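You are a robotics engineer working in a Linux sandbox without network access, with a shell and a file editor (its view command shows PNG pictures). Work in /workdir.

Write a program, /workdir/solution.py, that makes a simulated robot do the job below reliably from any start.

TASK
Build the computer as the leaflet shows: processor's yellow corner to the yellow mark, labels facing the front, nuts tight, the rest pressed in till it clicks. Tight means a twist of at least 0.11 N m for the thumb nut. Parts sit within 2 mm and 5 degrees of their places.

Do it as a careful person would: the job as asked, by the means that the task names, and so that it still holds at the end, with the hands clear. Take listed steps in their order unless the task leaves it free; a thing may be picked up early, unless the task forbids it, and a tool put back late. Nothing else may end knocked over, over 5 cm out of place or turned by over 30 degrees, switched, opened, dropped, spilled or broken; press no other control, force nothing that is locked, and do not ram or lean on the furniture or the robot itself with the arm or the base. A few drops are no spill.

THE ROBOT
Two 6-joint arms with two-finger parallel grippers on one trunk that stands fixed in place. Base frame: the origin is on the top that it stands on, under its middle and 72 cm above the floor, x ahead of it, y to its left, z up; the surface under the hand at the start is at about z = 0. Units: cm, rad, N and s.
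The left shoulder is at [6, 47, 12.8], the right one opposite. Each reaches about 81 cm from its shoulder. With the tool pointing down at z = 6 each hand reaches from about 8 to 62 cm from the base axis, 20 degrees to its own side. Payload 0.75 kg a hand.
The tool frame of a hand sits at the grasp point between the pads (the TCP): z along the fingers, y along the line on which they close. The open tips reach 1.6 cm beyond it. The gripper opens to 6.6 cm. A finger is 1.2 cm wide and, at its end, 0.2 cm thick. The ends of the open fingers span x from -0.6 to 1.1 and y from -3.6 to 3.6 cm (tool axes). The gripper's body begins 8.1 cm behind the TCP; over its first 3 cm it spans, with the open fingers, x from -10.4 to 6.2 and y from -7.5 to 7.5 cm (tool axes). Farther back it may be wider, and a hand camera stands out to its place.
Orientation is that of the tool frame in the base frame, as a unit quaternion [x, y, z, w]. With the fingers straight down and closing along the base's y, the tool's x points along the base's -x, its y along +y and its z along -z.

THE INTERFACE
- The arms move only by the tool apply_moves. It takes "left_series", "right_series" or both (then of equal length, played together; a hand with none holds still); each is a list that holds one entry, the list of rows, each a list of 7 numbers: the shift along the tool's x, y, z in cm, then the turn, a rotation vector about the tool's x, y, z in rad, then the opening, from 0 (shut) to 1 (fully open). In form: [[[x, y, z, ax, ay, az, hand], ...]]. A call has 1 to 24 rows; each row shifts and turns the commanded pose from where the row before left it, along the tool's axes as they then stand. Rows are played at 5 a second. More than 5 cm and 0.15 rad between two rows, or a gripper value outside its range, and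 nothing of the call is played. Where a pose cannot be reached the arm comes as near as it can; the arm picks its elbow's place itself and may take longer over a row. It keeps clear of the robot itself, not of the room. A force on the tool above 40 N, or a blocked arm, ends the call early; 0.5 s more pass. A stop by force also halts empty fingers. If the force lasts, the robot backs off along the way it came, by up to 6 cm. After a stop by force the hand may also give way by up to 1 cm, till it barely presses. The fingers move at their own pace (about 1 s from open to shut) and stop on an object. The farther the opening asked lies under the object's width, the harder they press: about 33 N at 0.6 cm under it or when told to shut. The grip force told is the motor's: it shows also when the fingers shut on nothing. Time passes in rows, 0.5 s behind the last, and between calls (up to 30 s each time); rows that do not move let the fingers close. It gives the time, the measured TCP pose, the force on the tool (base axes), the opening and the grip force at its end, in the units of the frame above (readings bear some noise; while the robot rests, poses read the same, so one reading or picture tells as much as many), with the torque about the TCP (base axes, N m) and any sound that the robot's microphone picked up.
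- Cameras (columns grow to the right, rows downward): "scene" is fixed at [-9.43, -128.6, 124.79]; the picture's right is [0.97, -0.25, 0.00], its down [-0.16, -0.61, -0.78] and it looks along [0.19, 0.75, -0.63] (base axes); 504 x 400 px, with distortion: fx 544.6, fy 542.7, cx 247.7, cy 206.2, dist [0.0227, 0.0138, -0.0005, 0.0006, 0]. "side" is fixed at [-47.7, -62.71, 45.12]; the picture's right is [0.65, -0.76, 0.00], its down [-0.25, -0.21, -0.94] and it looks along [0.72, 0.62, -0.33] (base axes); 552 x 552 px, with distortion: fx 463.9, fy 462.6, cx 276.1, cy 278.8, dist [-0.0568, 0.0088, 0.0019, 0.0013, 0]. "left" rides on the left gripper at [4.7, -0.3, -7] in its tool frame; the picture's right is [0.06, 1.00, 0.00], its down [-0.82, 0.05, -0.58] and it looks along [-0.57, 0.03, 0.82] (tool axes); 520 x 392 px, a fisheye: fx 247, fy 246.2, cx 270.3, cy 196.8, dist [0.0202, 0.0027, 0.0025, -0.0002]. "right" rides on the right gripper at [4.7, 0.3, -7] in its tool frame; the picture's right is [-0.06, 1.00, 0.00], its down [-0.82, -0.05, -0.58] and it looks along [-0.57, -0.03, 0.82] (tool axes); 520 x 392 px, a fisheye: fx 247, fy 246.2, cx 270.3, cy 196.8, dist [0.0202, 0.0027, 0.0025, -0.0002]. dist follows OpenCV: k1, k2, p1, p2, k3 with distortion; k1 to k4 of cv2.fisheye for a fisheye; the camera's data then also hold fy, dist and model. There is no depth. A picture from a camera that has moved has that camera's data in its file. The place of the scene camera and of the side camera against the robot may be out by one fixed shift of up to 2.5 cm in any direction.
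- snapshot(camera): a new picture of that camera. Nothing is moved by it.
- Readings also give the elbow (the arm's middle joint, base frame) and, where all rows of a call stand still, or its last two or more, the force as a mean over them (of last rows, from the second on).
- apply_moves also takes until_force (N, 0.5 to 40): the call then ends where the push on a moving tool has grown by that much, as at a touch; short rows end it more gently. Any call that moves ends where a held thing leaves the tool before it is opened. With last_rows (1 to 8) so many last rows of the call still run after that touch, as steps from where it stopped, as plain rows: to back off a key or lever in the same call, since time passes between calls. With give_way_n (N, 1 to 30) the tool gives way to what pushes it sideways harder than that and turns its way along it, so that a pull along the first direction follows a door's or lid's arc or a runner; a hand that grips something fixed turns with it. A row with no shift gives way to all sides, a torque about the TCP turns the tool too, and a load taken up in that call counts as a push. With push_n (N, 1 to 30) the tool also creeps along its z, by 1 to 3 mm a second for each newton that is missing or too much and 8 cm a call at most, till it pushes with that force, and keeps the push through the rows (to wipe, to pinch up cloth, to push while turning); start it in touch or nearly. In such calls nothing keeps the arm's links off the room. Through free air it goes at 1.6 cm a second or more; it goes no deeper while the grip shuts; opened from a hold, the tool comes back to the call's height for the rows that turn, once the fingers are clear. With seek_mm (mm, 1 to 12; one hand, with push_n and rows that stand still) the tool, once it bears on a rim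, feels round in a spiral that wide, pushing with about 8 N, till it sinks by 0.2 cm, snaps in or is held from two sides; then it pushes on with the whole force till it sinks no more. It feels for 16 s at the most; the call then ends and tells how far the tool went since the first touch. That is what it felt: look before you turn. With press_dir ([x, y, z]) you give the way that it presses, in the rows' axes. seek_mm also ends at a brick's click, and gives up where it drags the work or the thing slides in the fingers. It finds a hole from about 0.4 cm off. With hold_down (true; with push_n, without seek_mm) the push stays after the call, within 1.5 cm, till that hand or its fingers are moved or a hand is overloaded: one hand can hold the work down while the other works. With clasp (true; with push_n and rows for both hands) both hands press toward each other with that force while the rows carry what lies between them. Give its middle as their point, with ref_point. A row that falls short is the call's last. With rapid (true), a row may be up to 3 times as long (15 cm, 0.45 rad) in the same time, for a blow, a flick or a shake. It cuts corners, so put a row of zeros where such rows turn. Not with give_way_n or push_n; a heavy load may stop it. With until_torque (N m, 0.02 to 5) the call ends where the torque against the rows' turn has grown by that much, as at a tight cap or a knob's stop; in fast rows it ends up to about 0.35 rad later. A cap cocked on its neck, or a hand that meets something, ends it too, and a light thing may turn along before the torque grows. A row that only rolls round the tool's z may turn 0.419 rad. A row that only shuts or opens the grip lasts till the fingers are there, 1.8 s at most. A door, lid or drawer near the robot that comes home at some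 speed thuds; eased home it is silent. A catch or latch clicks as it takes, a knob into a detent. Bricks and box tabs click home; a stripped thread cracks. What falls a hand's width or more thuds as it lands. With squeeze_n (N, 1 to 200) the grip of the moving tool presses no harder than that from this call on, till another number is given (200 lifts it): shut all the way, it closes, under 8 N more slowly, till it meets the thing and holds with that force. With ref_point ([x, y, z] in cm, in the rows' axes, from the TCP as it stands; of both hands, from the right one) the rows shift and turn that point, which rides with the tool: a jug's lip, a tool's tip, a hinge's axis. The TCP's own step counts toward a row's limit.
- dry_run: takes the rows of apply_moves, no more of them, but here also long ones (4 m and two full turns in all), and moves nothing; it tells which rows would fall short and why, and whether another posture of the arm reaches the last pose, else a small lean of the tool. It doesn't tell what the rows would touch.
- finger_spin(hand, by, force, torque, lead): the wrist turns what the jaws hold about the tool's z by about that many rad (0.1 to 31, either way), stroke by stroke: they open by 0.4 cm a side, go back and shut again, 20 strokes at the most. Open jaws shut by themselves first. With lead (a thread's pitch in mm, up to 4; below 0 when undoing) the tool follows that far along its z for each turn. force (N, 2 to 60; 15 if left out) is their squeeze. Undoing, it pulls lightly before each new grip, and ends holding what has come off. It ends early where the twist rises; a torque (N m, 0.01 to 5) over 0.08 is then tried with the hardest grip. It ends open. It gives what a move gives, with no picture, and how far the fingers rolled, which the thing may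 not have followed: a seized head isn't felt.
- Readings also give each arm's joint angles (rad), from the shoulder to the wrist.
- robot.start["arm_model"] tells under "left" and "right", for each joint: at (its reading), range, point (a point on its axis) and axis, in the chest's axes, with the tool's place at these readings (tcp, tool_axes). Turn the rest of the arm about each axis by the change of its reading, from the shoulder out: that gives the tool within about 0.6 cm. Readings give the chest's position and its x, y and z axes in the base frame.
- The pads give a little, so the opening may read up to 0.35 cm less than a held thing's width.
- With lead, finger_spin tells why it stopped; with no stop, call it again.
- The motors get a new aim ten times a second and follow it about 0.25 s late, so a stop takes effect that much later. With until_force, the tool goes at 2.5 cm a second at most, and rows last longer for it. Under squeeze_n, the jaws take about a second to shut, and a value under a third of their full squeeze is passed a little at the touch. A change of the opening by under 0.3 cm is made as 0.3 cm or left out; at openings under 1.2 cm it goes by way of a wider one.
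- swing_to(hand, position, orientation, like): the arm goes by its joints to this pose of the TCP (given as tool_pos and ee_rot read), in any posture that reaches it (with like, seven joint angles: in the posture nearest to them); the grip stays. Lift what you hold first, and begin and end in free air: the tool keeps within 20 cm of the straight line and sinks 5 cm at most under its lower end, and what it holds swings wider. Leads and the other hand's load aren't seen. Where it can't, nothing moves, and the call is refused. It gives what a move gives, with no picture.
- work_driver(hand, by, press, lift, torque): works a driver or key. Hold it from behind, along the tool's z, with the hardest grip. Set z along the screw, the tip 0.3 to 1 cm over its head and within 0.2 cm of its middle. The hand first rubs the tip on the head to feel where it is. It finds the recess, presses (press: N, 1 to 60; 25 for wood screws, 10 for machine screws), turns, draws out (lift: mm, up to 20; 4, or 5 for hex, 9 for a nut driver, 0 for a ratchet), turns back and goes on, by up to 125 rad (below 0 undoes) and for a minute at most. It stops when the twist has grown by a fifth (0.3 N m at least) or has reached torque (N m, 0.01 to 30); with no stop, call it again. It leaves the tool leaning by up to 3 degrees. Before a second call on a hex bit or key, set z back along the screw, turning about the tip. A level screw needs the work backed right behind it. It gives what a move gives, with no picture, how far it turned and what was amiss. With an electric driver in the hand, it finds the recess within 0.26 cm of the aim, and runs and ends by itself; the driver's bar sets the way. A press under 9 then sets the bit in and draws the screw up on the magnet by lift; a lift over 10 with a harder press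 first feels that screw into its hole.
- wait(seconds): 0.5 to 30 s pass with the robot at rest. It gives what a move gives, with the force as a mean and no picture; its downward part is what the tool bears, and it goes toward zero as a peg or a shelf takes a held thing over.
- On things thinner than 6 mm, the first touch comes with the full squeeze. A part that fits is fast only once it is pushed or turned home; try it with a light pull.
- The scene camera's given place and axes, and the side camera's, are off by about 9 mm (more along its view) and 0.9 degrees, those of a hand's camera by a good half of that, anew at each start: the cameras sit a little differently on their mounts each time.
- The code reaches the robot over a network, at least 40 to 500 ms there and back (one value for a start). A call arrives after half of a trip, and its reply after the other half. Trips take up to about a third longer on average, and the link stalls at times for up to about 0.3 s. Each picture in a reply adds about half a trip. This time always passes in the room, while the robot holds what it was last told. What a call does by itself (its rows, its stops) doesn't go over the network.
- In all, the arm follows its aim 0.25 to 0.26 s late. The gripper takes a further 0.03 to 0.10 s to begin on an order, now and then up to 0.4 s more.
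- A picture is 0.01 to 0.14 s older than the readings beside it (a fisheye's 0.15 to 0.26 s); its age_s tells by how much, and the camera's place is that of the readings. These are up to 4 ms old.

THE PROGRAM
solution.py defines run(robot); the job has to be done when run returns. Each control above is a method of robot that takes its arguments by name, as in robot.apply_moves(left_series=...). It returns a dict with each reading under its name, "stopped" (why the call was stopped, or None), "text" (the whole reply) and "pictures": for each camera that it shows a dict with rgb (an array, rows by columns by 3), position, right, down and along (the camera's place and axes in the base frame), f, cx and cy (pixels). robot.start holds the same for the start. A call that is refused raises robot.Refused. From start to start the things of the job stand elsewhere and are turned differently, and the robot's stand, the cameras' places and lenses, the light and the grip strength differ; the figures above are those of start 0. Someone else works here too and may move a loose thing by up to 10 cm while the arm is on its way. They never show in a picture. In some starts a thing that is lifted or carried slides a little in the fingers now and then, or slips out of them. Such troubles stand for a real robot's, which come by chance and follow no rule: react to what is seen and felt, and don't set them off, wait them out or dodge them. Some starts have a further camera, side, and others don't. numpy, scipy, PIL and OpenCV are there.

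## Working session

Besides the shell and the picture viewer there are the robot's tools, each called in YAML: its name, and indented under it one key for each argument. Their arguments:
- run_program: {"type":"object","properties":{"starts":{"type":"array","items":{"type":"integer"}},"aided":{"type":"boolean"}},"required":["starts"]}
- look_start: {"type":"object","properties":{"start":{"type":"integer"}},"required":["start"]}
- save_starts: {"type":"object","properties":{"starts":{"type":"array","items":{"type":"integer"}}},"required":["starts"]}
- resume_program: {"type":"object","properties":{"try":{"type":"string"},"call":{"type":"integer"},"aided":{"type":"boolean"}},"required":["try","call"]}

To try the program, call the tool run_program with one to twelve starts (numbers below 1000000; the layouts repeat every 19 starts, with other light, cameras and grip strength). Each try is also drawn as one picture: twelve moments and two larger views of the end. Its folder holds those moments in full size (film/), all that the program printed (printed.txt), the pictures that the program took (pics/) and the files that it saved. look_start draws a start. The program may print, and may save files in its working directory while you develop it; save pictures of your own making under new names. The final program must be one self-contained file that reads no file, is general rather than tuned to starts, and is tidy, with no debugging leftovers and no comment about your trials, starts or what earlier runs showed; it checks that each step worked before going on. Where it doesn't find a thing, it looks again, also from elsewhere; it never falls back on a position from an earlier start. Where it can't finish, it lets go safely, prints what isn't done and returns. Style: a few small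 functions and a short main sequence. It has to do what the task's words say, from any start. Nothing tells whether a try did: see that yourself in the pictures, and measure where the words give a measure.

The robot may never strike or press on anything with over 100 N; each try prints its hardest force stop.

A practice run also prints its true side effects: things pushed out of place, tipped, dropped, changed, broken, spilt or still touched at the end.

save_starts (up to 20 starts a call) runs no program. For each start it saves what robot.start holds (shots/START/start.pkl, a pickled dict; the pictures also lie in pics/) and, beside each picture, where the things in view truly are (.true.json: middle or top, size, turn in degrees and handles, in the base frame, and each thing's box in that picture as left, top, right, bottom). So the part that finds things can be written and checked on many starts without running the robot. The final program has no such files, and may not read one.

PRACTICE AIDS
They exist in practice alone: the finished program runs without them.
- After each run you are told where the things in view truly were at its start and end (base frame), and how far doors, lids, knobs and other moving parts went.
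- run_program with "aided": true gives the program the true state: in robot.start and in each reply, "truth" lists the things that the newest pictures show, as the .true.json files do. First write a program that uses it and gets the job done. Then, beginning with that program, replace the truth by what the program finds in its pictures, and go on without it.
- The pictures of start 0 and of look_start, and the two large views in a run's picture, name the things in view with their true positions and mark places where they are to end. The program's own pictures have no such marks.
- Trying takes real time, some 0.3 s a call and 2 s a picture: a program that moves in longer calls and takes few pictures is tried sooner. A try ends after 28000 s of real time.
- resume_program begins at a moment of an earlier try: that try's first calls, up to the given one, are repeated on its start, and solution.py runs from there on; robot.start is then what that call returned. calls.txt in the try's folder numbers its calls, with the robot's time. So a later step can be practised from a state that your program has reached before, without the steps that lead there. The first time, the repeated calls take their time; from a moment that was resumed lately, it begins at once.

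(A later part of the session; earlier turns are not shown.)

```bash
cd /workdir/src; cat arm.py world.py model.py; cat ../dev/ex.py ../dev/whole.py
```

```text
from geo import *


# ---------------------------------------------------------------- the arms

JOINT_LOW = np.array([-3.0, -1.75, 0.4, -2.9, 0.25, -2.95])
JOINT_HIGH = np.array([3.0, 1.18, 2.9, 2.9, 2.12, 2.95])
STIFFNESS = np.array([200.0, 280.0, 300.0, 30.0, 60.0, 20.0])   # N m / rad
FRICTION = np.array([4.0, 4.6, 6.3, 2.0, 3.0, 4.0]) * 1e-3      # rad by which an unloaded joint trails its aim
ELBOW_KINK, FULL_WIDTH = 0.196, 6.6


class Trouble(Exception):
    """A step did not work out."""


class Lens:
    """A hand's fisheye camera."""

    def __init__(self, picture):
        self.focus, self.scale, self.centre = picture["f"], (picture["f"], picture["fy"]), (picture["cx"], picture["cy"])
        self.bend, self.size = [*picture["dist"][::-1], 1], np.array(picture["rgb"].shape[1::-1])

    def project(self, points):
        off = np.hypot(points[..., :1], points[..., 1:2]) + 1e-9
        angle = np.arctan2(off, points[..., 2:])
        return (points[..., :2] * (angle * np.polyval(self.bend, angle ** 2) / off) * self.scale + self.centre).astype(np.float32)

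    def rays(self, pixels):
        flat = (pixels - self.centre) / self.scale
        off = angle = np.linalg.norm(flat, axis=-1, keepdims=True) + 1e-9
        for _ in range(5):
            angle = off / np.polyval(self.bend, angle ** 2)
        return np.concatenate([flat * np.sin(angle) / off, np.cos(angle)], -1)

    def inside(self, pixels, margin=3):
        lit = np.linalg.norm(pixels - self.centre, axis=-1) < 1.06 * self.focus - margin
        return lit & np.all((pixels > margin) & (pixels < self.size - 1 - margin), -1)


class Arm:
    """One arm. Its joints are the readings plus offsets that the hand's camera calibrates."""

    def __init__(self, robot, side):
        self.robot, self.side = robot, side
        model = robot.start["arm_model"][side]
        points = np.array(model["point"] + [model["tcp"]]) + robot.start["chest position"]
        self.root = points[1]
        self.links = [np.linalg.norm(points[a] - points[b]) for a, b in ((1, 3), (3, 5), (5, 7))]
        self.offset, self.footing, self.mount_error = Guess(0.035), Guess(0.5, 0.5, 0.2, 1e-6, 1e-6, 1e-6), Guess(0.3, 0.012)
        self.lean, self.opening, self.gain = np.zeros(6), 1.0, np.ones(3, np.float32)
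        self.clicked = self.lost = False
        self.take(robot.start)
        self.aim, self.bias, self.trim = self.read + self.sag(self.read), np.zeros(6), np.eye(4)
        camera = robot.start["pictures"][side]
        axes = Rotation.from_matrix(np.array([camera[k] for k in ("right", "down", "along")]).T).as_matrix()
        self.mount, self.lens, self.load = inv(self.tool) @ pose(axes, camera["position"]), Lens(camera), None

    def take(self, reply):
        self.reply = reply
        tool = pose(Rotation.from_quat(reply[self.side + "_ee_rot"]).as_matrix(), reply[self.side + "_tool_pos"])
        self.read = self.ik(shift(*self.footing.value[:3]) @ tool, 0.9999)
        self.width = reply[self.side + "_grip_width"]

    @property
    def shoulder(self):
        return self.root + self.footing.value[:3]

    @property
    def joints(self):
        return self.read + self.offset.value

    @property
    def tool(self):
        return self.fk(self.joints)

    def frames(self, q):
        """Tool pose, a point on each joint's axis, and the axes."""
        base = rot(2, q[..., 0])
        upper = base @ rot(1, q[..., 1] - np.pi / 2 + ELBOW_KINK)
        fore = base @ rot(1, q[..., 1] + q[..., 2] - np.pi / 2)
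        rolled = fore @ rot(0, q[..., 3])
        hand = rolled @ rot(1, q[..., 4]) @ rot(0, q[..., 5]) @ rot(1, np.pi / 2)
        elbow = self.shoulder + self.links[0] * upper[..., 0]
        wrist = elbow + self.links[1] * fore[..., 0]
        shoulder = np.broadcast_to(self.shoulder, elbow.shape)
        return (pose(hand, wrist + self.links[2] * hand[..., 2]),
                np.stack([shoulder, shoulder, elbow, wrist, wrist, wrist], -2),
                np.stack([base[..., 2], base[..., 1], base[..., 1], fore[..., 0], rolled[..., 1], hand[..., 2]], -2))

    def fk(self, q):
        return self.frames(q)[0]

    def jacobian(self, q, point=None):
        tool, points, axes = self.frames(q)
        return np.r_[np.cross(axes, (tool[:3, 3] if point is None else point) - points).T, axes.T]

    def ik(self, tool, stretch=np.inf):
        """Joints for tool poses (nan where out of reach, unless the elbow's stretch is limited), with the elbow up and the wrist not flipped."""
        upper, fore, hand = self.links
        wrist = tool[..., :3, 3] - hand * tool[..., :3, 2] - self.shoulder
        reach, flat = np.linalg.norm(wrist, axis=-1), np.hypot(wrist[..., 0], wrist[..., 1])
        with np.errstate(invalid="ignore"):
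            bend = np.arccos(np.minimum((reach ** 2 - upper ** 2 - fore ** 2) / (2 * upper * fore), stretch))
        rise = np.arctan2(wrist[..., 2], flat) + np.arctan2(fore * np.sin(bend), upper + fore * np.cos(bend))
        swing = np.arctan2(wrist[..., 1], wrist[..., 0])
        rest = np.swapaxes(rot(2, swing) @ rot(1, bend - rise), -1, -2) @ tool[..., :3, :3] @ rot(1, -np.pi / 2)
        return np.stack([swing, np.pi / 2 - ELBOW_KINK - rise, bend + ELBOW_KINK,
                         np.arctan2(rest[..., 1, 0], -rest[..., 2, 0]), np.arccos(np.clip(rest[..., 0, 0], -1, 1)),
                         np.arctan2(rest[..., 0, 1], rest[..., 0, 2])], -1)

    def reaches(self, q):
        read = q - self.offset.value
        return np.all((read > JOINT_LOW) & (read < JOINT_HIGH), -1)

    def sag(self, q):
        points = self.frames(q)[1]
        out = np.linalg.norm((points[3] - points[[0, 2]])[:, :2], axis=1)
        return np.array([0, -4.0e-4 * out[0], -2.0e-4 * out[1], 0, 0, 0])

    def friction(self, q):
        return FRICTION - 0.45 * self.sag(q)

    def effort(self):
        """By how much (rad) the joints' aims lead them, gravity aside, as told by the force that is reckoned at the wrist."""
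        return -self.jacobian(self.read, self.frames(self.read)[1][3])[:3].T @ self.reply[self.side + "_contact_force"] / 100 / STIFFNESS

    def scatter(self, q):
        """By how much (rad) the joints' aims vary from one command to the next; most where the arm is stretched."""
        return 0.07 * np.linalg.norm(np.linalg.pinv(self.jacobian(q))[:, :3], axis=1)

    def rows(self, aims):
        rows = []
        for a, b in itertools.pairwise(aims):
            for count in itertools.count(1):
                poses = self.fk(np.linspace(a, b, count + 1))
                steps = np.array([to_twist(m) for m in inv(poses[:-1]) @ poses[1:]])
                if np.linalg.norm(steps[:, :3], axis=1).max() < 4.5 and np.linalg.norm(steps[:, 3:], axis=1).max() < 0.145:
                    break
            rows += [[float(v) for v in step] + [float(self.opening)] for step in steps]
        return rows

    def play(self, rows, **options):
        for i in range(0, len(rows), 24):
            self.take(self.robot.apply_moves(**{self.side + "_series": [rows[i:i + 24]]}, **options))
            for sound in re.findall("snap|click|pop", "".join(re.findall("^heard.*", self.reply["text"], re.M))):
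                self.clicked = sound != "pop"
                sound == "pop" and note('    POP')  # dbg
            self.lost |= "left the tool" in (self.reply["stopped"] or "")
            if self.reply["stopped"] or "out of reach" in self.reply["text"]:
                'torque grew' in self.reply['text'] or note('    ##', [l[:230] for l in self.reply['text'].splitlines() if 'out of reach' in l or 'stopped' in l], self.tool[:3, 3], self.read)  # dbg
                self.aim, self.bias = self.read + self.sag(self.read) + self.effort(), np.zeros(6)
                return False
        return True

    def follow(self, path, push=None, **options):
        """Takes the joints along path, leading each by what gravity and friction hold back.

        Where the tool may touch something, push is the force (N) that it is to exert.
        """
        if not np.all(np.isfinite(path)):
            raise Trouble(f"the {self.side} arm cannot reach that far")
        q, lean, aims = self.read, self.lean, [self.aim]
        extra = 0 if push is None else self.jacobian(path[-1])[:3].T @ push / 100 / STIFFNESS
        for goal in np.asarray(path) - self.offset.value:
            way = np.sign(goal - q)
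            lean = lean + way * np.clip(0.9 - lean * way, 0, None) * np.clip(np.abs(goal - q) / 1.2e-3 - 0.25, 0, 1)
            q = goal
            aims.append(q + self.sag(q) + self.bias + lean * self.friction(q) + extra)
        self.aim = aims[-1]
        played = self.play(self.rows(aims + aims[-1:]), **options)
        lag = self.aim - self.read - self.sag(self.read) - self.bias - extra
        self.lean = np.clip(lag / self.friction(q), -1, 1)
        push is None and apart(self.tool, self.fk(path[-1]))[0] > 1.2 and note('    ## off', self.side, (self.tool - self.fk(path[-1]))[:3, 3], self.bias * 1000)  # dbg
        if played and push is None:
            self.bias = self.bias + (lag - self.lean * self.friction(q)) / (1 + (self.scatter(path[-1]) / 0.006) ** 2)
        return played

    def relax(self, weight=0):
        """Takes back any push but for a weight (N), and stays."""
        self.lean = np.zeros(6)
        self.follow([self.joints], -weight * Z)

    def roll(self, angle, step=0.4, rest=0, **options):
        """Turns the last joint alone to an angle and rests for some rows; tells whether it got there."""
        count = int(abs(angle - self.aim[5]) / step) + 1
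        row, self.aim = [0.0] * 5 + [float(angle - self.aim[5]) / count, float(self.opening)], np.r_[self.aim[:5], angle]
        return self.play([row] * count + [[0.0] * 6 + row[6:]] * rest, **options)

    def twist(self):
        """The torque (N m) that the tool exerts about its own axis."""
        return -np.dot(self.reply[self.side + "_wrist_torque"], self.tool[:3, 2])

    def grip(self, width, **options):
        """Moves the fingers, with the aim eased so that friction keeps the arm still meanwhile."""
        aims = [self.aim] + [self.aim - 0.8 * self.lean * self.friction(self.read)] * 3
        self.aim, self.lean, self.opening = aims[-1], 0.2 * self.lean, min(width / FULL_WIDTH, 1.0)
        self.play(self.rows(aims), **options)

    def straight(self, goal, step=2.5, start=None):
        """Joints along the straight way to a tool pose."""
        start = self.tool if start is None else start
        far, angle = apart(start, goal)
        twist = to_twist(inv(start) @ goal)
        return self.ik(np.array([start @ from_twist(twist * part) for part in np.linspace(0, 1, int(max(far / step, angle / 8)) + 2)[1:]]))

    def line(self, goal, step=2.5, push=None):
        return self.follow(self.straight(goal, step), push)

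    def swept(self, a, b, step=3.5):
        """Joints along an even turn of all joints."""
        coarse = self.fk(np.linspace(a, b, 6))[:, :3, 3]
        count = max(5 * np.linalg.norm(np.diff(coarse, axis=0), axis=1).max() / step, np.abs(b - a).max() / 0.12)
        return np.linspace(a, b, int(count) + 2)[1:]
from model import *
from arm import *


# ---------------------------------------------------------------- the robot's own shape

def finger(sign):
    def section(z, x0, x1, y0, y1):
        return [(x, sign * y, z) for x in (x0, x1) for y in (y0, y1)]
    middle, knuckle = section(-2.5, -1.665, 1.645, 0.42, 2.01), section(-4.6, -2.9, 3.0, 0.55, 2.85)
    return Shape(Solid("black", section(1.61, -0.155, 0.84, 0, 0.15) + middle), Solid("unknown", middle + knuckle),
                 Solid("unknown", knuckle + section(-7.6, -2.9, 2.9, 0.55, 2.85)))


FINGERS = {sign: finger(sign) for sign in (1, -1)}
HAND = Shape(box("unknown", -2.5, 2.5, -7.5, 7.5, -12.5, -7.6), box("unknown", -10.5, -2.5, -2.4, 2.4, -14, -8.1),
             box("unknown", 3.5, 6.3, -1.3, 1.3, -10.5, -7.05), box("unknown", -3.5, 3.5, -3.5, 3.5, -23, -13))
LINK = Shape(box("unknown", -3, 33, -3.3, 3.3, -3.3, 3.3))


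def hand_shapes(tool, width):
    return [(FINGERS[sign], tool @ shift(y=sign * width / 2)) for sign in (1, -1)] + [(HAND, tool)]


def limbs(arm, q, width, tool):
    """Shapes and poses of an arm's fingers, hand and links."""
    _, points, axes = arm.frames(q)
    out = hand_shapes(tool, width)
    for i in (1, 2):
        along = unit(points[i + 1] - points[i])
        out.append((LINK, pose(np.c_[along, axes[i], np.cross(along, axes[i])], points[i])))
    return out


class Finger:
    def __init__(self, side, sign):
        self.side, self.sign, self.shape = side, sign, FINGERS[sign]

    def place(self, shot):
        stance = shot.stances[self.side]
        tool, links = stance.tool()
        return tool @ shift(y=self.sign * stance.width / 2), links


# ---------------------------------------------------------------- things

class Body:
    """A thing that lies in the base frame, or in the tool frame of the arm that holds it."""

    def __init__(self, name, shape):
        self.name, self.shape, self.base, self.holder = name, shape, None, None

    def put(self, at, *spread, holder=None, pivot=None):
        self.base, self.holder, self.error = at, holder, Guess(*spread)
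        self.pivot = shift(*(at[:3, 3] if pivot is None else pivot))

    @property
    def at(self):
        return self.pivot @ from_twist(self.error.value) @ inv(self.pivot) @ self.base

    def place(self, shot):
        frame, links = shot.stances[self.holder.side].tool() if self.holder else (np.eye(4), [])
        return frame @ self.at, links + [(self.error, adjoint(frame @ self.pivot))]


def staged(shot, bodies):
    """All that is known to be in the room at the time of a shot."""
    placed = [(body.shape, body.place(shot)[0]) for body in bodies if body.base is not None]
    for stance in shot.stances.values():
        placed += limbs(stance.arm, stance.read + stance.arm.offset.value, stance.width, stance.tool()[0])
    return placed


def stance_errors(shots):
    return [stance.error for shot in shots for stance in shot.stances.values()]


def fit(shots, bodies, measured, guesses, reaches=(8, 5, 3, 2), spacing=lambda body: 3):
    """Adjusts the guesses until the outlines of the measured bodies match the shots; gives these outlines."""
    for reach in reaches:
        outlines = []
        for shot in shots:
            placed = staged(shot, bodies)
            outlines += [Outline(shot, body, placed, spacing(body)) for body in measured]
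        outlines = [outline for outline in outlines if len(outline.marks)]
        for _ in range(2):
            solve(outlines, list(dict.fromkeys(guesses)), reach)
    return outlines


def hits(outlines, body=None):
    """For each expected edge point, whether it was found in its place."""
    return np.concatenate([np.abs(outline.found) < 1.2 for outline in outlines if body in (None, outline.body)] + [[False]])
from vision import *

# The board's frame lies on the table under its middle, x away from the robot. A part's frame lies
# under its foot and is turned as the board's when the part is built in.
PCB = 2.06
STUDS = [(x, y) for y in (-4.0, 5.4) for x in (4.8, -1.2)]
BOARD = Shape(box("black", -10, 10, -15.5, 15.5, 0.4, PCB - 1.2), *[solid.moved(shift(z=PCB)) for solid in (
    box("board", -9.5, 9.5, -6.0, 15.0, -0.16, 0),
    block("black", 1.8, 0.7, 4.48, 4.52, 0, 0.35), block("gold", 1.8, 0.7, 3.35, 3.35, 0.3, 0.36),
    *[block("black", 1.8, y, 4.48, 0.35, 0.3, 0.5) for y in (-1.385, 2.785)],
    prism("yellow", [(-0.05, 4.04), (-1.52, 4.04), (-1.52, 2.56)], 0, 0.02),
    block("black", -2.88, 7.13, 1.4, 2.0, 0, 0.19), block("white", -2.2, -5.39, 3.6, 1.04, 0, 1.2),
    disc("black", -6.59, 12.74, 2.45, 0, 0.38), disc("white", -8.0, 9.73, 1.72, 0, 0.45), disc("unknown", -8.0, 9.73, 1.25, 0, 0.46),
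    block("black", 3.22, 9.84, 9.16, 0.8, 0, 1.06), block("black", 6.42, 13.74, 4.05, 0.8, 0, 1.06),
    *[block("black", x, 1.11, 0.7, 14.0, 0, 0.55) for x in (-5.6, -7.8)],
    *[block("white", x, y, 0.57, 0.33, 0.6, 1.43) for x in (-5.6, -7.8) for y in (-5.82, 8.04)],
    *[block("black", x, -11.0, 1.66, 8.0, -1.2, 1.78) for x in (-4, 4)],
    *[block("black", 5.72, 4.5 - 1.25 * i, 0.6, 0.8, 0, 0.32) for i in range(7)],
    *[disc("metal", 6.62, 4.5 - 1.25 * i, 0.66, 0, 0.8) for i in range(7)],
    *[block("metal", 8.62, y, 2.0, wide, 0, top) for y, wide, top in
      ((6.11, 1.8, 2.82), (3.8, 1.6, 1.62), (1.4, 1.6, 2.62), (-1.8, 3.2, 1.4), (-4.6, 1.6, 3.01))],
    *[disc("metal", x, y, wide, 0, top) for x, y in STUDS for wide, top in ((0.88, 1.13), (0.5, 2.2))])])

PROCESSOR = Shape(block("green", 0, 0, 3.75, 3.75, 0, 0.11), block("grey", 0, 0, 2.92, 2.92, 0.11, 0.41),
                  prism("yellow", [(-1.44, 1.44), (-0.35, 1.44), (-1.44, 0.35)], 0.4, 0.42))
COIN = Shape(disc("metal", 0, 0, 2.0, 0, 0.3), disc("grey", 0, 0, 2.0, 0.2, 0.31))
BEEPER = Shape(disc("black", 0, 0, 1.2, 0, 1.19), disc("grey", 0, 0, 0.26, 1.1, 1.21))
NUT = Shape(disc("chrome", 0, 0, 0.9, 0, 2.6), disc("black", 0, 0, 1.77, 2.61, 3.99))
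SINK = Shape(block("metal", 0, 0, 3.0, 3.0, 0, 0.4), block("metal", 0, 0, 5.62, 7.55, 0.4, 3.02),
             *[block("black", 0, y, 7.65, 1.38, 0.44, 0.64) for y in (-4.74, 4.74)],
             *[block("black", x, 0, 0.24, 5.64, 3.02, 3.42) for x in (-2.7, 2.7)],
             *[block("black", 0, y, 5.64, 0.24, 3.02, 3.42) for y in (-2.7, 2.7)])
FAN = Shape(prism("black", [(a * x, b * y) for a, b in ((2.48, 2.25), (2.25, 2.48)) for x in (1, -1) for y in (1, -1)], 0, 1.5),
            disc("blades", 0, 0, 4.6, 1.4, 1.51), disc("orange", 0, 0, 1.7, 1.4, 1.52))
MEMORY = Shape(block("board", 0, 0, 0.13, 13.36, 0.52, 3.13), block("gold", 0, 0, 0.14, 13.36, 0, 0.52),
               block("red", 0, 0, 0.57, 12.64, 0.55, 3.42), box("white", -0.3, 0, 1.42, 5.32, 1.27, 2.92))
GRAPHICS = Shape(box("black", -7.3, 7.21, -0.08, 0.08, 0.78, 6.42), box("gold", -3.08, 5.43, -0.08, 0.08, 0.02, 0.78),
                 box("blue", -5.87, 5.04, 0.08, 1.5, 1.35, 6.17), box("metal", 7.21, 7.3, -0.15, 1.53, 0.92, 7.03),
                 disc("black", -0.8, -3.75, 4.2, 1.4, 1.53).moved(turn(0, -90)), box("metal", 5.9, 7.21, 0.08, 0.7, 1.8, 5.0))
NETWORK = Shape(box("green", -3.55, 3.45, -0.08, 0.08, 0.76, 5.58), box("gold", -1.07, 2.33, -0.08, 0.08, 0.03, 0.76),
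                box("metal", 3.45, 3.54, -0.15, 1.53, 0.93, 6.22), box("metal", 1.35, 3.45, 0.08, 1.43, 2.8, 4.4),
                box("black", -1.5, 0.25, 0.08, 0.25, 1.45, 3.2))
DRIVE = Shape(block("black", 0, 0, 0.7, 7, 0, 10), box("white", -0.37, 0, -2.82, 2.82, 3.39, 7.6), box("blue", -0.37, 0, -2.82, 2.82, 7.6, 9.46))
TRAY = Shape(block("pink", 0, 0, 21.5, 21, 0, 0.6), *[block("pink", x, -6, 1.6, 7.9, 0.6, 2.6) for x in (2.5, 7.1)],
             *[disc("metal", -1.5, y, 0.4, 0.6, 1.2) for y in (8.5, 5, 1.5, -2)],
             block("pink", -7.5, 6.5, 2.1, 2.1, 0.6, 1.3), block("pink", -7.6, 1.7, 2.1, 1.05, 0.6, 1.3))
RACK = Shape(block("pink", 0, 0, 21.5, 21, 0, 0.6), *[block("pink", 0, y, 2.8, 1.65, 0.6, 2.5) for y in (-7.25, -2.75)],
             *[block("pink", 0, y, 2.8, 1.2, 0.6, 2.5) for y in (1.75, 6.75)])
DESK = Shape(box("table", -38.8, 41.2, -60, 60, -3, 0), box("backdrop", -60, 44, 60.5, 75, -3, 90), box("backdrop", 42, 55, -90, 75, -3, 90))
LEAFLET = Shape(*[solid.moved(turn(1, 30)) for solid in (box("white", 0, 0.2, -21.1, 21.1, 0, 30), box("backdrop", -0.02, 0.1, -20, 20, 1.2, 28.5))],
                prism("unknown", [(1.5, -22), (1.5, 22), (20, -22), (20, 22)], 0, 2))
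STAND = Shape(*[prism("black", [(6 + 11.2 * np.cos(a), y + 11.2 * np.sin(a)) for a in np.radians(np.arange(22.5, 360, 45))], 0, 0.6) for y in (47, -47)],
              *[disc("unknown", 6, y, wide, 0, top) for y in (47, -47) for wide, top in ((17.5, 17), (22, 8))],
              *[box("unknown", -15, 0, y - 6, y + 6, 0, 9) for y in (47, -47)],
              disc("unknown", 0, 0, 12, 0, 14), box("unknown", -15, 3, -3.5, 3.5, 0, 90))
from hook import *
from work import *
import ck,traceback,re,builtins,os
np.set_printoptions(linewidth=250,suppress=True,precision=2)
PLAIN=re.compile(r'^(t:|left|right|chest|stops so)')
def extra(text): return ' '.join(l[:400] for l in text.split('\n') if l and not PLAIN.match(l))
CUR=[0];COUNT={}
class Cap(Exception): pass
LIMIT=dict(troubles=5,minutes=40);T0=time.time()
def MARK(cell,tag):
    name=f'{tag}{CUR[0]}';COUNT[name]=COUNT.get(name,0)+1;name+='abcdefghijklmnopqrstuvwxyz'[COUNT[name]-1].replace('a','')
    note(f'@{name} {len(cell.robot.log)+cell.robot.base}');ck.save(cell,name,last=getattr(cell,'last',None),part=cell.parts[CUR[0]])
    if tag=='trouble' and (COUNT[f'{tag}{CUR[0]}']>=LIMIT['troubles'] or time.time()-T0>60*LIMIT['minutes']): raise Cap(name)
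builtins.MARK=MARK;builtins.CUR=CUR
def begin(robot,path=None,base=0):
    r=Spy(robot);r.base=base
    if path: 
        cell,more=ck.restore('/workdir/runs/'+path+'.ck',r)
        was=[a.read for a in cell.arms]
        for a in cell.arms: a.take(robot.start);a.clicked=a.lost=False
        for p in cell.parts: p.__dict__={**dict(proofs=[],tried=[],presses=0,attempts=0,turned=0),**p.__dict__}
        print('replay off',[np.abs(a.read-q).max().round(3) for a,q in zip(cell.arms,was)])
    else: cell=Cell(r);more={}
    return r,cell,more
def go(robot,path=None,base=0,ks=range(15),first=None):
    r,cell,more=begin(robot,path,base);t=time.time()
    try:
        if not path: print('unseen',[p.name for p in survey(cell)]);ck.save(cell,'survey')
        if first: first(r,cell,more)
        for g in ((0,1),(2,),(3,),(4,5,6,7),(8,),(9,10),(11,12),(13,14)):
            step=[cell.parts[k] for k in g if k in ks]
            while step:
                try: build(cell,step)
                except (Trouble,Cap) as e:
                    k=CUR[0];print('FAILED',k,e);MARK(cell,'end');recover(cell);retire(cell);step.remove(cell.parts[k])
                    if k in(2,3) or time.time()-T0>60*LIMIT['minutes'] or any(a.load for a in cell.arms): raise Cap('end')
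        retire(cell)
    except Cap as e: print('CAPPED at',e)
    except Exception: traceback.print_exc(limit=-3,file=sys.stdout);MARK(cell,'end')
    finally: r.save();print('real',round(time.time()-t))
import sys; sys.path.insert(0,'/workdir/dev')
from ex import *
def run(robot): go(robot)
```

```bash
cd /workdir/src; cat geo.py cell.py plan.py
```

```text
import contextlib
import functools
import itertools
import re

import cv2
import numpy as np
from scipy.spatial.transform import Rotation

Y, Z = np.eye(3)[1:]
note = lambda *a, **k: print(*a, **k, file=open('log.txt', 'a'))  # dbg


# ---------------------------------------------------------------- poses (4 x 4 matrices, cm)

def pose(rot=np.eye(3), at=(0, 0, 0)):
    rot, at = np.asarray(rot, float), np.asarray(at, float)
    out = np.zeros(np.broadcast_shapes(rot.shape[:-2], at.shape[:-1]) + (4, 4))
    out[..., :3, :3], out[..., :3, 3], out[..., 3, 3] = rot, at, 1
    return out


def shift(x=0.0, y=0.0, z=0.0):
    return pose(at=(x, y, z))


def rot(axis, angle):
    """Rotation matrices about the coordinate axis 0, 1 or 2."""
    c, s, i, j = np.cos(angle), np.sin(angle), (axis + 1) % 3, (axis + 2) % 3
    out = np.zeros(np.shape(angle) + (3, 3))
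    out[..., axis, axis], out[..., i, i], out[..., j, j], out[..., j, i], out[..., i, j] = 1, c, c, s, -s
    return out


def turn(axis, degrees):
    return pose(rot(axis, np.radians(degrees)))


def inv(m):
    back = np.swapaxes(m[..., :3, :3], -1, -2)
    return pose(back, -(back @ m[..., :3, 3:])[..., 0])


def carry(m, points):
    return np.asarray(points, float) @ np.swapaxes(m[..., :3, :3], -1, -2) + (m[..., None, :3, 3] if m.ndim > 2 else m[:3, 3])


def from_twist(v):
    return pose(cv2.Rodrigues(np.asarray(v[3:6], float))[0], v[:3])


def to_twist(m):
    return np.r_[m[:3, 3], Rotation.from_matrix(m[:3, :3]).as_rotvec()]


def unit(v):
    return v / (np.linalg.norm(v, axis=-1, keepdims=True) + 1e-12)


def apart(a, b):
    """Distance (cm) and angle (degrees) between two poses."""
    v = to_twist(inv(a) @ b)
    return np.linalg.norm(v[:3]), np.degrees(np.linalg.norm(v[3:]))


def heading(m, axis=0):
    return np.degrees(np.arctan2(m[1, axis], m[0, axis]))


class Guess:
    """Six numbers under estimation, with their prior spreads (cm and rad)."""

    def __init__(self, *spread):
        self.value, self.spread = np.zeros(6), np.repeat(spread, 6 // len(spread)).astype(float)


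def adjoint(m):
    """Turns a twist in the frame m into one in the base frame."""
    out = np.kron(np.eye(2), m[:3, :3])
    out[:3, 3:] = np.cross(m[:3, 3], m[:3, :3].T).T
    return out


DOWN = turn(1, 180)
from parts import *


# ---------------------------------------------------------------- the work cell: what is known, and moving and looking in it

class Cell:
    def __init__(self, robot):
        self.robot, self.arms = robot, [Arm(robot, side) for side in ("left", "right")]
        self.fingers = {arm: [Finger(arm.side, sign) for sign in (1, -1)] for arm in self.arms}
        self.stand, self.desk, self.leaflet, self.board, self.tray, self.rack, self.haze = self.bodies = [
            Body(name, shape) for name, shape in dict(stand=STAND, desk=DESK, leaflet=LEAFLET, board=BOARD, tray=TRAY, rack=RACK, haze=HAZE).items()]
        self.stand.put(np.eye(4), 1)
        self.mapped, self.steps = (None, None), leaflet_steps(self.tray, self.rack)
        self.parts = [part for step in self.steps for part in step]
        self.bodies += self.parts

    def other(self, arm):
        return self.arms[arm is self.arms[0]]

    def lying(self, but=()):
        return [(body.shape, body.at) for body in self.bodies if body.base is not None and not body.holder and body not in but]

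    def ground(self, but=()):
        placed = self.lying(but)
        key = np.round([at for _, at in placed], 2).tobytes()
        if key != self.mapped[0]:
            self.mapped = key, Ground(placed)
        return self.mapped[1]

    def figure(self, arm, q=None):
        """An arm and its load as (shape, pose) pairs."""
        q = arm.joints if q is None else q
        tool = arm.fk(q)
        return limbs(arm, q, arm.width, tool) + ([(arm.load.shape, tool @ arm.load.at)] if arm.load else [])

    def room(self, *arguments, **options):
        return self.rooms(*arguments, **options).min(0)

    def rooms(self, arm, q, ground, width=None, others=None, drop=0.0, loaded=True):
        """For each row of joints, how far the arm and its load stay from the room, and how far from the other arm."""
        tools, joints, axes = arm.frames(q)
        forearm = joints[:, 2:3] + np.linspace(0, 1, 9)[:, None] * (joints[:, 3:4] - joints[:, 2:3])
        points, pads = [hand_points(tools, arm.width if width is None else width), forearm], [HAND_PADS, np.full(9, 1.5)]
        if arm.load and loaded:
            points.append(carry(tools @ arm.load.at, arm.load.shape.hull_points))
            pads.append(np.zeros(points[-1].shape[1]))
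        points, pads = np.concatenate(points, 1), np.concatenate(pads)
        out = (ground.room(points - np.reshape(drop, (-1, 1, 1)) * Z) - pads).min(1)
        corner = joints[:, 2] + 0.2 * np.cross(joints[:, 2] - joints[:, 1], axes[:, 1])
        around = np.concatenate([forearm, corner[:, None]], 1)[:, None] + 2.5 * np.r_[np.eye(3), -Z[None]][:, None]
        out = np.minimum(out, ground.room(around).min((1, 2)) - 1.3)
        others = self.figure(self.other(arm)) if others is None else others
        beside = np.minimum((outside(others, points) - pads).min(1), outside(others, forearm).min(1) - 5) if others else out + 9
        return np.array([out, beside])

    def route(self, arm, goal):
        """A free way of the joints to the goal, by way of raised poses where needed; None if there is none."""
        if not np.all(np.isfinite(goal)):
            return None
        ground, ends = self.ground(), np.array([arm.joints, goal])
        tools, tight = arm.fk(ends), np.maximum(self.rooms(arm, ends, ground), [(-9, -0.8), (-9, 0)])
        stops = [[q] for q in ends]
        for tool, vias in zip(tools, stops):
            back = unit((arm.shoulder - tool[:3, 3]) * (1, 1, 0))
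            tries = arm.ik(np.array([shift(*(up * Z + inward * back - out * tool[:3, 2])) @ tool for up, inward, out in (
                (5, 0, 0), (0, 0, 5), (10, 0, 0), (8, 4, 0), (16, 0, 0), (14, 8, 0), (5, 0, 10), (22, 10, 0), (10, 18, 0))]))
            vias += list(tries[arm.reaches(tries) & (tries[:, 2] > 0.5)])

        @functools.cache
        def free(a, b):
            path = arm.swept(np.array(a), np.array(b), 1.5)
            spots = arm.fk(path)[:, :3, 3]
            gone = np.linalg.norm(spots[:, None] - tools[:, :3, 3], axis=-1) + 6 * np.abs(path[:, None] - ends).max(-1)
            needed = np.minimum((tight[:, None] + 0.05 * gone).min(-1) - 0.2, 1.0)
            return np.all(self.rooms(arm, path, ground, drop=np.minimum(0.25 * gone.min(1), 2.5)) > needed)

        ways = [[ends[0], a, b, goal] for a in stops[0] for b in stops[1]] + [[ends[0], a, arm.ik(park(arm)), b, goal] for a in stops[0] for b in stops[1]]
        for way in sorted(ways, key=lambda way: np.abs(np.diff(way, axis=0) * (3, 3, 3, 1, 1, 1)).max(1).sum()):
            legs = [(a, b) for a, b in itertools.pairwise(way) if np.any(a != b)]
            if all(free(tuple(a), tuple(b)) for a, b in legs):
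                return np.concatenate([part for a, b in legs for part in (arm.swept(a, b), [b])] or [[goal]])
        return None

    def go(self, arm, goal):
        path = self.route(arm, goal)
        if path is None and not self.other(arm).load:
            self.clear_away(self.other(arm))
            path = self.route(arm, goal)
        if path is None:
            raise Trouble(f"no free way for the {arm.side} arm")
        arm.trim = np.eye(4)
        if not arm.follow(path):
            raise Trouble(f"the {arm.side} arm was stopped: {arm.reply['stopped']}")

    def clear_away(self, arm):
        path = self.route(arm, arm.ik(park(arm)))
        if path is not None and apart(arm.tool, park(arm))[0] > 2:
            arm.follow(path)

    def widen(self, arm):
        """Opens the fingers as far as there is room."""
        widths = np.linspace(FULL_WIDTH, arm.width, 5)
        rooms = self.room(arm, np.tile(arm.joints, (5, 1)), self.ground(), widths)
        width = widths[np.argmax(rooms > min(rooms[-1] - 0.01, 0.3))]
        if width > arm.width + 0.4:
            arm.grip(width)

    def free_hand(self, arm):
        """Readies a hand for looking: open, and with the other arm out of the way."""
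        self.clear_away(self.other(arm))
        self.widen(arm)

    def shoot(self, *arms):
        reply = self.robot.wait(seconds=0.5)
        for arm in self.arms:
            arm.take(reply)
        stances = {arm.side: Stance(arm) for arm in self.arms}
        return [Shot(arm.side, stances).expose(self.robot.snapshot(camera=arm.side)["pictures"][arm.side]) for arm in arms]

    def viewpoints(self, arm, targets, near, far, others, count=70, lowest=22):
        """Joints of random free poses whose camera looks at one of the targets."""
        n = 2500
        look = np.einsum("nij,njk->nik", rot(1, RANDOM.uniform(-0.75, -0.1, n)), rot(0, RANDOM.uniform(-0.2, 0.2, n)))[..., 2]
        turned = rot(2, RANDOM.uniform(-np.pi, np.pi, n)) @ rot(1, RANDOM.uniform(-1.1, 0.9, n)) @ rot(0, RANDOM.normal(0, 0.3, n)) @ DOWN[:3, :3]
        reach = (turned @ (arm.mount[:3, 3] + look * RANDOM.uniform(near, far, (n, 1)))[..., None])[..., 0]
        q = arm.ik(pose(turned, targets[RANDOM.integers(len(targets), size=n)] - reach))
        q = q[arm.reaches(q) & (q[:, 2] > 0.6) & (np.abs(q[:, 3]) < 1.9) & ((turned @ look[..., None])[:, 2, 0] < -np.sin(np.radians(lowest)))][:4 * count]
        return q[self.room(arm, q, self.ground(), FULL_WIDTH, others, 1.5) > 1.0][:count] if len(q) else q

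    def in_sight(self, arm, q, points, placed):
        """Which of the points the camera would see with the arm at q."""
        camera = arm.fk(q) @ arm.mount
        sight = points - camera[:3, 3]
        far = np.linalg.norm(sight, axis=1)
        free = trace(placed + hand_shapes(arm.fk(q), FULL_WIDTH), camera[:3, 3], sight / far[:, None])[0] > far - 0.3
        return free & arm.lens.inside(arm.lens.project(sight @ camera[:3, :3]), 15), sight

    def reachable(self, arm, choices, merits):
        """The best of some rows of joints to which there is a free way."""
        for number in np.argsort(merits)[::-1][:8]:
            if np.isfinite(merits[number]) and self.route(arm, choices[number]) is not None:
                return choices[number]
        raise Trouble(f"no place for the {arm.side} hand to go")

    def look_from(self, arm, q):
        self.go(arm, q)
        self.widen(arm)
        return self.shoot(arm)[0]


def park(arm):
    side = np.sign(arm.root[1])
    return shift(27, 40 * side, 24) @ turn(2, -50 * side) @ DOWN


HAZE = Shape(box("unknown", -5, 75, -60, 60, 0, 13), Solid("unknown", [(x, y, z) for x, z in ((42, 0), (58, 28), (75, 28), (75, 0)) for y in (-32, 42)]))
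from finder import *


# ---------------------------------------------------------------- choosing grasps

GAPS, GAP_COSTS = (0.8, 0.45, 0.2, -0.1), np.array([[0], [0.4], [1.5], [np.inf]])


def held_at(part):
    return part.holder.tool @ part.holder.trim @ part.at


def strain(arm, q):
    """A cost for postures near the arm's limits."""
    read = q - arm.offset.value
    margin = np.minimum(read - JOINT_LOW, JOINT_HIGH - read)
    cost = ((1 - margin / (0.3, 0.15, 0.7, 0.5, 0.2, 0.3)).clip(0) ** 2).sum(-1) * 3 + 0.15 * read[..., 3] ** 2
    return np.where(arm.reaches(q), cost, np.inf)


def access(cell, arm, tools, widths, ground, lift, touch=0.3):
    """For tool poses at which fingers close or open: a cost, and how far (a side) they can be open.

    The hand must be able to rise by lift; touch is how much too low the tips may be for what is under them.
    """
    q = arm.ik(tools)
    cost = np.max([strain(arm, q), strain(arm, arm.ik(shift(z=lift) @ tools)), strain(arm, arm.ik(tools @ shift(z=-min(lift, 3))))], 0)
    cost, gap = cost + np.where(tools[:, 2, 2] < 0.1, 6 * (1 + tools[:, 2, 2]), np.inf), np.zeros(len(tools))
    tried = np.flatnonzero(np.isfinite(cost))
    if len(tried):
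        rooms = [np.minimum(*(cell.room(arm, at, ground, np.minimum(widths[tried] + 2 * g, FULL_WIDTH), [], loaded=False)
                              for at in (q[tried], arm.ik(tools[tried] @ shift(z=-1.6))))) for g in GAPS]
        rooms = np.minimum.accumulate(rooms[::-1])[::-1]
        costs = np.where(rooms > -0.3 - touch / 2, 6 * (0.3 - rooms).clip(0) + 50 * (-rooms - touch).clip(0), np.inf) + GAP_COSTS
        cost[tried], gap[tried] = cost[tried] + costs.min(0), np.take(GAPS, costs.argmin(0))
    return cost, gap


class Options:
    """How well an arm can use each grasp of a part at a pose, and under which of its like turns."""

    def __init__(self, cell, arm, part, at, lift, touch):
        tools, widths, _ = part.grasps
        poses = at @ part.kind.alike
        cost, gap = (a.reshape(len(poses), -1) for a in access(
            cell, arm, (poses[:, None] @ tools).reshape(-1, 4, 4), np.tile(widths, len(poses)), cell.ground([part]), lift, touch))
        gap = np.minimum(gap, 0.2) if part.kind.lands else gap
        self.at, self.cost, self.gap = poses[cost.argmin(0)], cost.min(0), gap[cost.argmin(0), np.arange(len(tools))]


def companions(part, one):
    """A cost for each grasp as the second hand's, while a hand holds by the given one."""
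    tools, widths, costs = part.grasps
    clear = (outside(hand_shapes(tools[one], widths[one] + 1.2), hand_points(tools, widths + 1.2)) - 0.6 * HAND_PADS).min(1)
    back = (outside(hand_shapes(np.eye(4), widths.max()), carry(inv(tools) @ tools[one], HAND.frame_points(3.2))) - 0.8).min(1)
    return np.where((clear > 0.15) & (back > 0), 2 * (1.2 - clear).clip(0) + tools[:, :3, 2] @ tools[one, :3, 2] + 1, np.inf)


def meeting(cell, part, giver, held, taken):
    """A pose of the part in which two hands can hold it by the given grasps; None if there is none."""
    taker, n = cell.other(giver), 3000
    poses = pose(Rotation.random(n, random_state=RANDOM).as_matrix(), RANDOM.uniform((14, -8, 13), (34, 8, 24), (n, 3))) @ shift(*-part.shape.middle)
    joints = {arm: np.array([arm.ik(poses @ grasp @ shift(z=back)) for back in (0, -5)]) for arm, grasp in ((giver, held), (taker, taken))}
    cost = sum(strain(arm, q).max(0) for arm, q in joints.items()) + 0.1 * poses[:, 2, 3]
    tried = np.argsort(cost)[:np.isfinite(cost).sum()]
    for arm, ends in joints.items():
        for q in ends:
            tried = tried[cell.room(arm, q[tried], cell.ground([part]), 4.0, [], 2.0, False) > 1] if len(tried) else tried
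    return poses[tried[0]] if len(tried) else None


def chains(cell, part, first, last):
    """Sequences of (arm, grasp number) from the first costs to the last ones, with their costs."""
    costs = part.kind.grasps[2]
    mates = functools.cache(lambda one: companions(part, one))
    cheapest = lambda cost: [i for i in np.argsort(cost)[:8] if np.isfinite(cost[i])]
    for arm in cell.arms:
        total = first[arm] + last[arm] + 2 * costs
        yield from ((total[i], [(arm, i)]) for i in cheapest(total))
    if min(np.min(first[arm] + last[arm] + 2 * costs) for arm in cell.arms) < 10 or part.shape.high.max() < 3:
        return
    for arm in cell.arms:
        other = cell.other(arm)
        for i in cheapest(first[arm] + costs):
            total = first[arm][i] + costs[i] + mates(i) + last[other] + 2 * costs + 6
            yield from ((total[j], [(arm, i), (other, j)]) for j in cheapest(total)[:2])
            for k in cheapest(last[arm] + 2 * costs)[:3]:
                total = first[arm][i] + costs[i] + mates(i) + 0.3 * costs + mates(k) + last[arm][k] + 2 * costs[k] + 11
                yield from ((total[j], [(arm, i), (other, j), (arm, k)]) for j in cheapest(total)[:1])


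def bench(cell, part):
    """A free spot on the table between the arms, as a pose of the part standing there."""
    spots = np.mgrid[9:46:1.0, -26:27:1.0, 0:1].reshape(3, -1).T
    radii = np.arange(0, 11.0, 0.5)
    heights = cell.ground([part]).height(spots[:, None, None] + radii[:, None, None] * ROUND[:, :3, 0]).max(-1)
    low, tall = (0.5 * (~np.logical_or.accumulate(heights > limit, 1)).sum(1) for limit in (0.05, 7))
    far = np.max([np.linalg.norm(spots - arm.root * (1, 1, 0), axis=1) for arm in cell.arms], 0)
    return shift(*spots[np.argmax(np.minimum(low, part.shape.high.max() + 4.5) + tall - 0.25 * far)])


def on_bench(cell, part, turned):
    """The poses in which a part, turned as given, touches the bare table."""
    turned = pose(turned[..., :3, :3]).reshape(-1, 4, 4) @ shift(*-part.shape.middle)
    return bench(cell, part) @ pose(at=np.outer(-carry(turned, part.shape.corners)[..., 2].min(1), Z)) @ turned


def resting(cell, part):
    """A pose on the bare table to which the hand can take its part, as upright as may be."""
    arm, poses = part.holder, on_bench(cell, part, ROUND[:, None] @ np.r_[KEYED, DOWN @ SWIVELS[:36] @ part.at])
    costs = access(cell, arm, poses @ inv(part.at), np.full(len(poses), arm.width), cell.ground([part]), 4)[0] + 8 * np.arccos(poses[:, 2, 2].clip(-1, 1))
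    if not np.isfinite(costs.min()):
        raise Trouble(f"no place to put the {part.name} down")
    return poses[costs.argmin()]


class Plan:
    """The cheapest workable sequence of grasps that takes a part from one pose (None: from the hand) to another."""

    def __init__(self, cell, part, start, goal, rise):
        tools, self.cost, self.steepness = part.grasps[0], np.inf, 0
        picks = {arm: Options(cell, arm, part, start, 4, 0) for arm in cell.arms if start is not None}
        places = {arm: Options(cell, arm, part, goal, rise, 0.3) for arm in cell.arms}
        first = {arm: picks[arm].cost + part.dislikes() if picks else np.where((np.arange(len(tools)) == part.grasp) & (arm is part.holder), 0, np.inf) for arm in cell.arms}
        for cost, chain in sorted(chains(cell, part, first, {arm: places[arm].cost for arm in cell.arms}), key=lambda c: c[0])[:25]:
            if all(meeting(cell, part, giver, tools[i], tools[j]) is not None for (giver, i), (_, j) in itertools.pairwise(chain)):
                (taker, _), (placer, last) = chain[0], chain[-1]
                self.cost, self.chain, self.pick, self.goal, self.gap = cost, chain, picks.get(taker), places[placer].at[last], places[placer].gap[last]
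                self.steepness = -(self.goal @ tools[last])[2, 2]
                return


def releases(cell, part):
    """Poses in which a part may be let go over the table to stand there. One that has fallen over is tipped so far that it falls back."""
    lean = np.degrees(np.arccos(np.clip((held_at(part) if part.holder else part.at)[2, 2], -1, 1)))
    if lean < (60 if part.shape in (BEEPER, PROCESSOR, FAN) else 135):
        return on_bench(cell, part, ROUND[:24 // len(part.kind.alike):6])
    headings = turn(2, RANDOM.uniform(0, 60)) @ ROUND[::4, None]
    if part.shape not in (PROCESSOR, FAN):
        return on_bench(cell, part, headings @ turn(1, lean - 60))
    tipped = on_bench(cell, part, headings @ turn(1, 73 if part.shape is PROCESSOR else 64) @ SQUARE[:4 // len(part.kind.alike)])
    return np.concatenate([shift(z=drop) @ tipped for drop in (0.2, 1.5, 2.8)])


def next_leg(cell, part):
    """A plan that takes a part to its seat, or first to a free spot on the table where that makes it much easier."""
    seat, start = cell.board.at @ part.seat, None if part.holder else part.at
    best = direct = Plan(cell, part, start, seat, part.kind.entry + 2)
    cost = direct.cost - 1.0 + 20 * (part.shape is NUT and direct.steepness < 0.9)
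    onward = functools.cache(lambda yaw: Plan(cell, part, on_bench(cell, part, turn(2, yaw))[0], seat, part.kind.entry + 2).cost)
    for release in releases(cell, part) if cost > 3 and part.kind.stands else ():
        first, tipped = Plan(cell, part, start, release, 3), release[2, 2] < 0.99
        total = first.cost + (release[2, 3] - 3 if tipped else onward(heading(release)) if first.cost < cost else 0)
        if total < cost:
            best, cost = first, total
    if not np.isfinite(best.cost) and start is not None:
        ways = lambda stop: sum(np.isfinite(Options(cell, arm, part, stop, 4, 0).cost).sum() for arm in cell.arms)
        stops = sorted(on_bench(cell, part, turn(2, RANDOM.uniform(0, 60)) @ ROUND[::4] @ start), key=ways, reverse=True)
        best = next((plan for stop in stops if np.isfinite((plan := Plan(cell, part, start, stop, 3)).cost)), best)
    if not np.isfinite(best.cost):
        raise Trouble(f"no way to hold the {part.name}")
    return best, best is direct
```

```bash
cd /workdir/dev; cat t33.py; python t33.py "fan" 2>&1 | tail -50 | cut -c1-260
```

```text
import re,glob,sys,numpy as np
name=sys.argv[1]
for f in sorted(glob.glob('/workdir/runs/0[345]*/log.txt')):
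    on=False;out=[]
    for l in open(f):
        if re.match(r'^[a-z ]+ [lr]+ [\d.]+ tilt',l): on=l.startswith(name);on and out.append('\n   '+l.strip()[len(name):])
        if not on: continue
        if 'N [' in l:
            m=re.findall(r'(\d+)N \[([^\]]*)\]',l);v=np.array([x[1].split() for x in m],float);F=[int(x[0]) for x in m]
            last={f:z for f,z in zip(F,v[:,2])}
            out.append(('hand ' if 'entered' in l else 'TIPS ')+f"xy({v[-1,0]:.2f},{v[-1,1]:.2f}) "+' '.join(f"{z*100:.0f}" for f,z in last.items())+(' CLICK%d'%F[-1] if 'CLICK' in l else ' -'))
        elif l.strip().startswith(('after','seen','!!')): out.append(re.sub(r'\s+',' ',l.strip())[:48])
    if out: print(f.split('/')[-2],' | '.join(out))
038_start5 
    r 1.2 tilt 10 | !! the right hand was held up [None, None] | 
    r 1.1 tilt 10
042_start5 
    r 1.6 tilt 10 | hand xy(-0.13,-0.04) 15 14 13 11 10 9 1 CLICK24
046_start22 
    r 1.6 tilt 10 | !! the fan has slid in the fingers [None, None] | 
    r 0.4 tilt 14 | hand xy(0.04,0.08) 17 15 11 7 -3 CLICK16
046_start23 
    r 1.6 tilt 10 | hand xy(-0.09,0.13) 17 17 14 12 11 13 1 CLICK24
051_start28 
    r 2.5 tilt 10 | hand xy(-0.06,0.09) 32 15 16 14 15 2 CLICK20
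052_start30 
    l 2.4 tilt 10 | hand xy(0.03,0.03) 15 13 13 11 3 CLICK16
052_start32 
    r 1.6 tilt 10 | hand xy(-0.08,0.01) 20 18 15 13 13 3 CLICK20
053_start37 
    r 2.4 tilt 10 | hand xy(0.04,0.05) 70 17 14 15 13 12 12 8 CLICK28
053_start47 
    r 2.6 tilt 10 | hand xy(0.06,0.07) 24 19 20 18 16 7 CLICK20
054_start52 
    r 2.8 tilt 10 | hand xy(0.09,0.06) 17 14 12 9 9 2 CLICK20
054_start54 
    r 2.2 tilt 10 | hand xy(0.04,0.09) 77 20 20 18 18 17 8 CLICK24
054_start55 
    r 1.7 tilt 10 | hand xy(-0.02,0.04) 20 20 19 20 21 18 12 11 - | TIPS xy(0.01,-0.10) 11 12 11 9 8 -2 CLICK20
054_start57 
    r 1.1 tilt 10 | hand xy(-0.01,-0.01) 53 18 16 15 14 12 2 CLICK24
055_start65 
    r 2.4 tilt 10 | hand xy(0.14,-0.06) 47 44 45 42 41 41 40 39 38 - | TIPS xy(0.19,0.03) 26 24 24 23 19 18 18 16 15 - | seen [0.33 0.39 2.83] | TIPS xy(0.18,0.18) 25 26 25 24 23 22 21 19 16 - | seen [0.3 0.26 3.36] | 
    l 0.0 tilt 0 | hand xy(-0.04,-0.08) 28 27 26 25 17 16 15 15 14 - | TIPS xy(-0.06,-0.15) 21 19 15 14 13 12 11 11 10 - | seen [0.06 0.25 1.28] | TIPS xy(0.01,-0.08) 15 6 4 3 2 -5 CLICK20
055_start70 
    r 1.7 tilt 10 | hand xy(-0.02,-0.05) 26 25 23 20 17 16 15 14 14 - | TIPS xy(-0.06,-0.03) 24 26 3 -6 CLICK12
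055_start74 
    r 1.7 tilt 10 | hand xy(0.08,0.07) 59 20 20 19 19 7 CLICK20
057_start78 
    l 0.0 tilt 0 | hand xy(-0.05,-0.01) 28 14 12 11 10 1 CLICK20
058_start78 
    r 6.6 tilt 76 relay | 
    l 0.0 tilt 0 | hand xy(0.05,-0.04) 16 16 13 11 1 CLICK16
059_start63 
    r 0.0 tilt 0 | !! the fan is not where it was ['', ''] | 
    r 0.0 tilt 0 | hand xy(0.03,0.11) 19 20 20 19 7 CLICK16
059_start77 
    r 2.3 tilt 10 | hand xy(-0.03,-0.05) 24 21 20 18 18 10 CLICK20 | !! no free way for the left arm ['', ''] | seen [0.21 0.12 1.41] | TIPS xy(-0.13,-0.06) 15 8 6 3 5 -5 CLICK20
059_start79 
    r 1.6 tilt 10 | hand xy(0.02,-0.08) 35 34 32 27 26 15 14 13 - | TIPS xy(0.04,-0.10) 17 - | TIPS xy(-0.06,-0.10) 20 19 19 19 18 17 18 18 - | TIPS xy(-0.06,-0.12) 23 - | seen [0.09 0.25 2.47] | TIPS xy(0.09,-0.00) 25 23 20 21 21 20 20 - | TIPS xy(0.09,-0.01)
    l 0.0 tilt 0 | hand xy(-0.03,0.07) 18 14 15 1 CLICK12
059_start80 
    r 1.7 tilt 10 | hand xy(0.06,0.08) 11 11 9 8 7 5 -3 CLICK24
```

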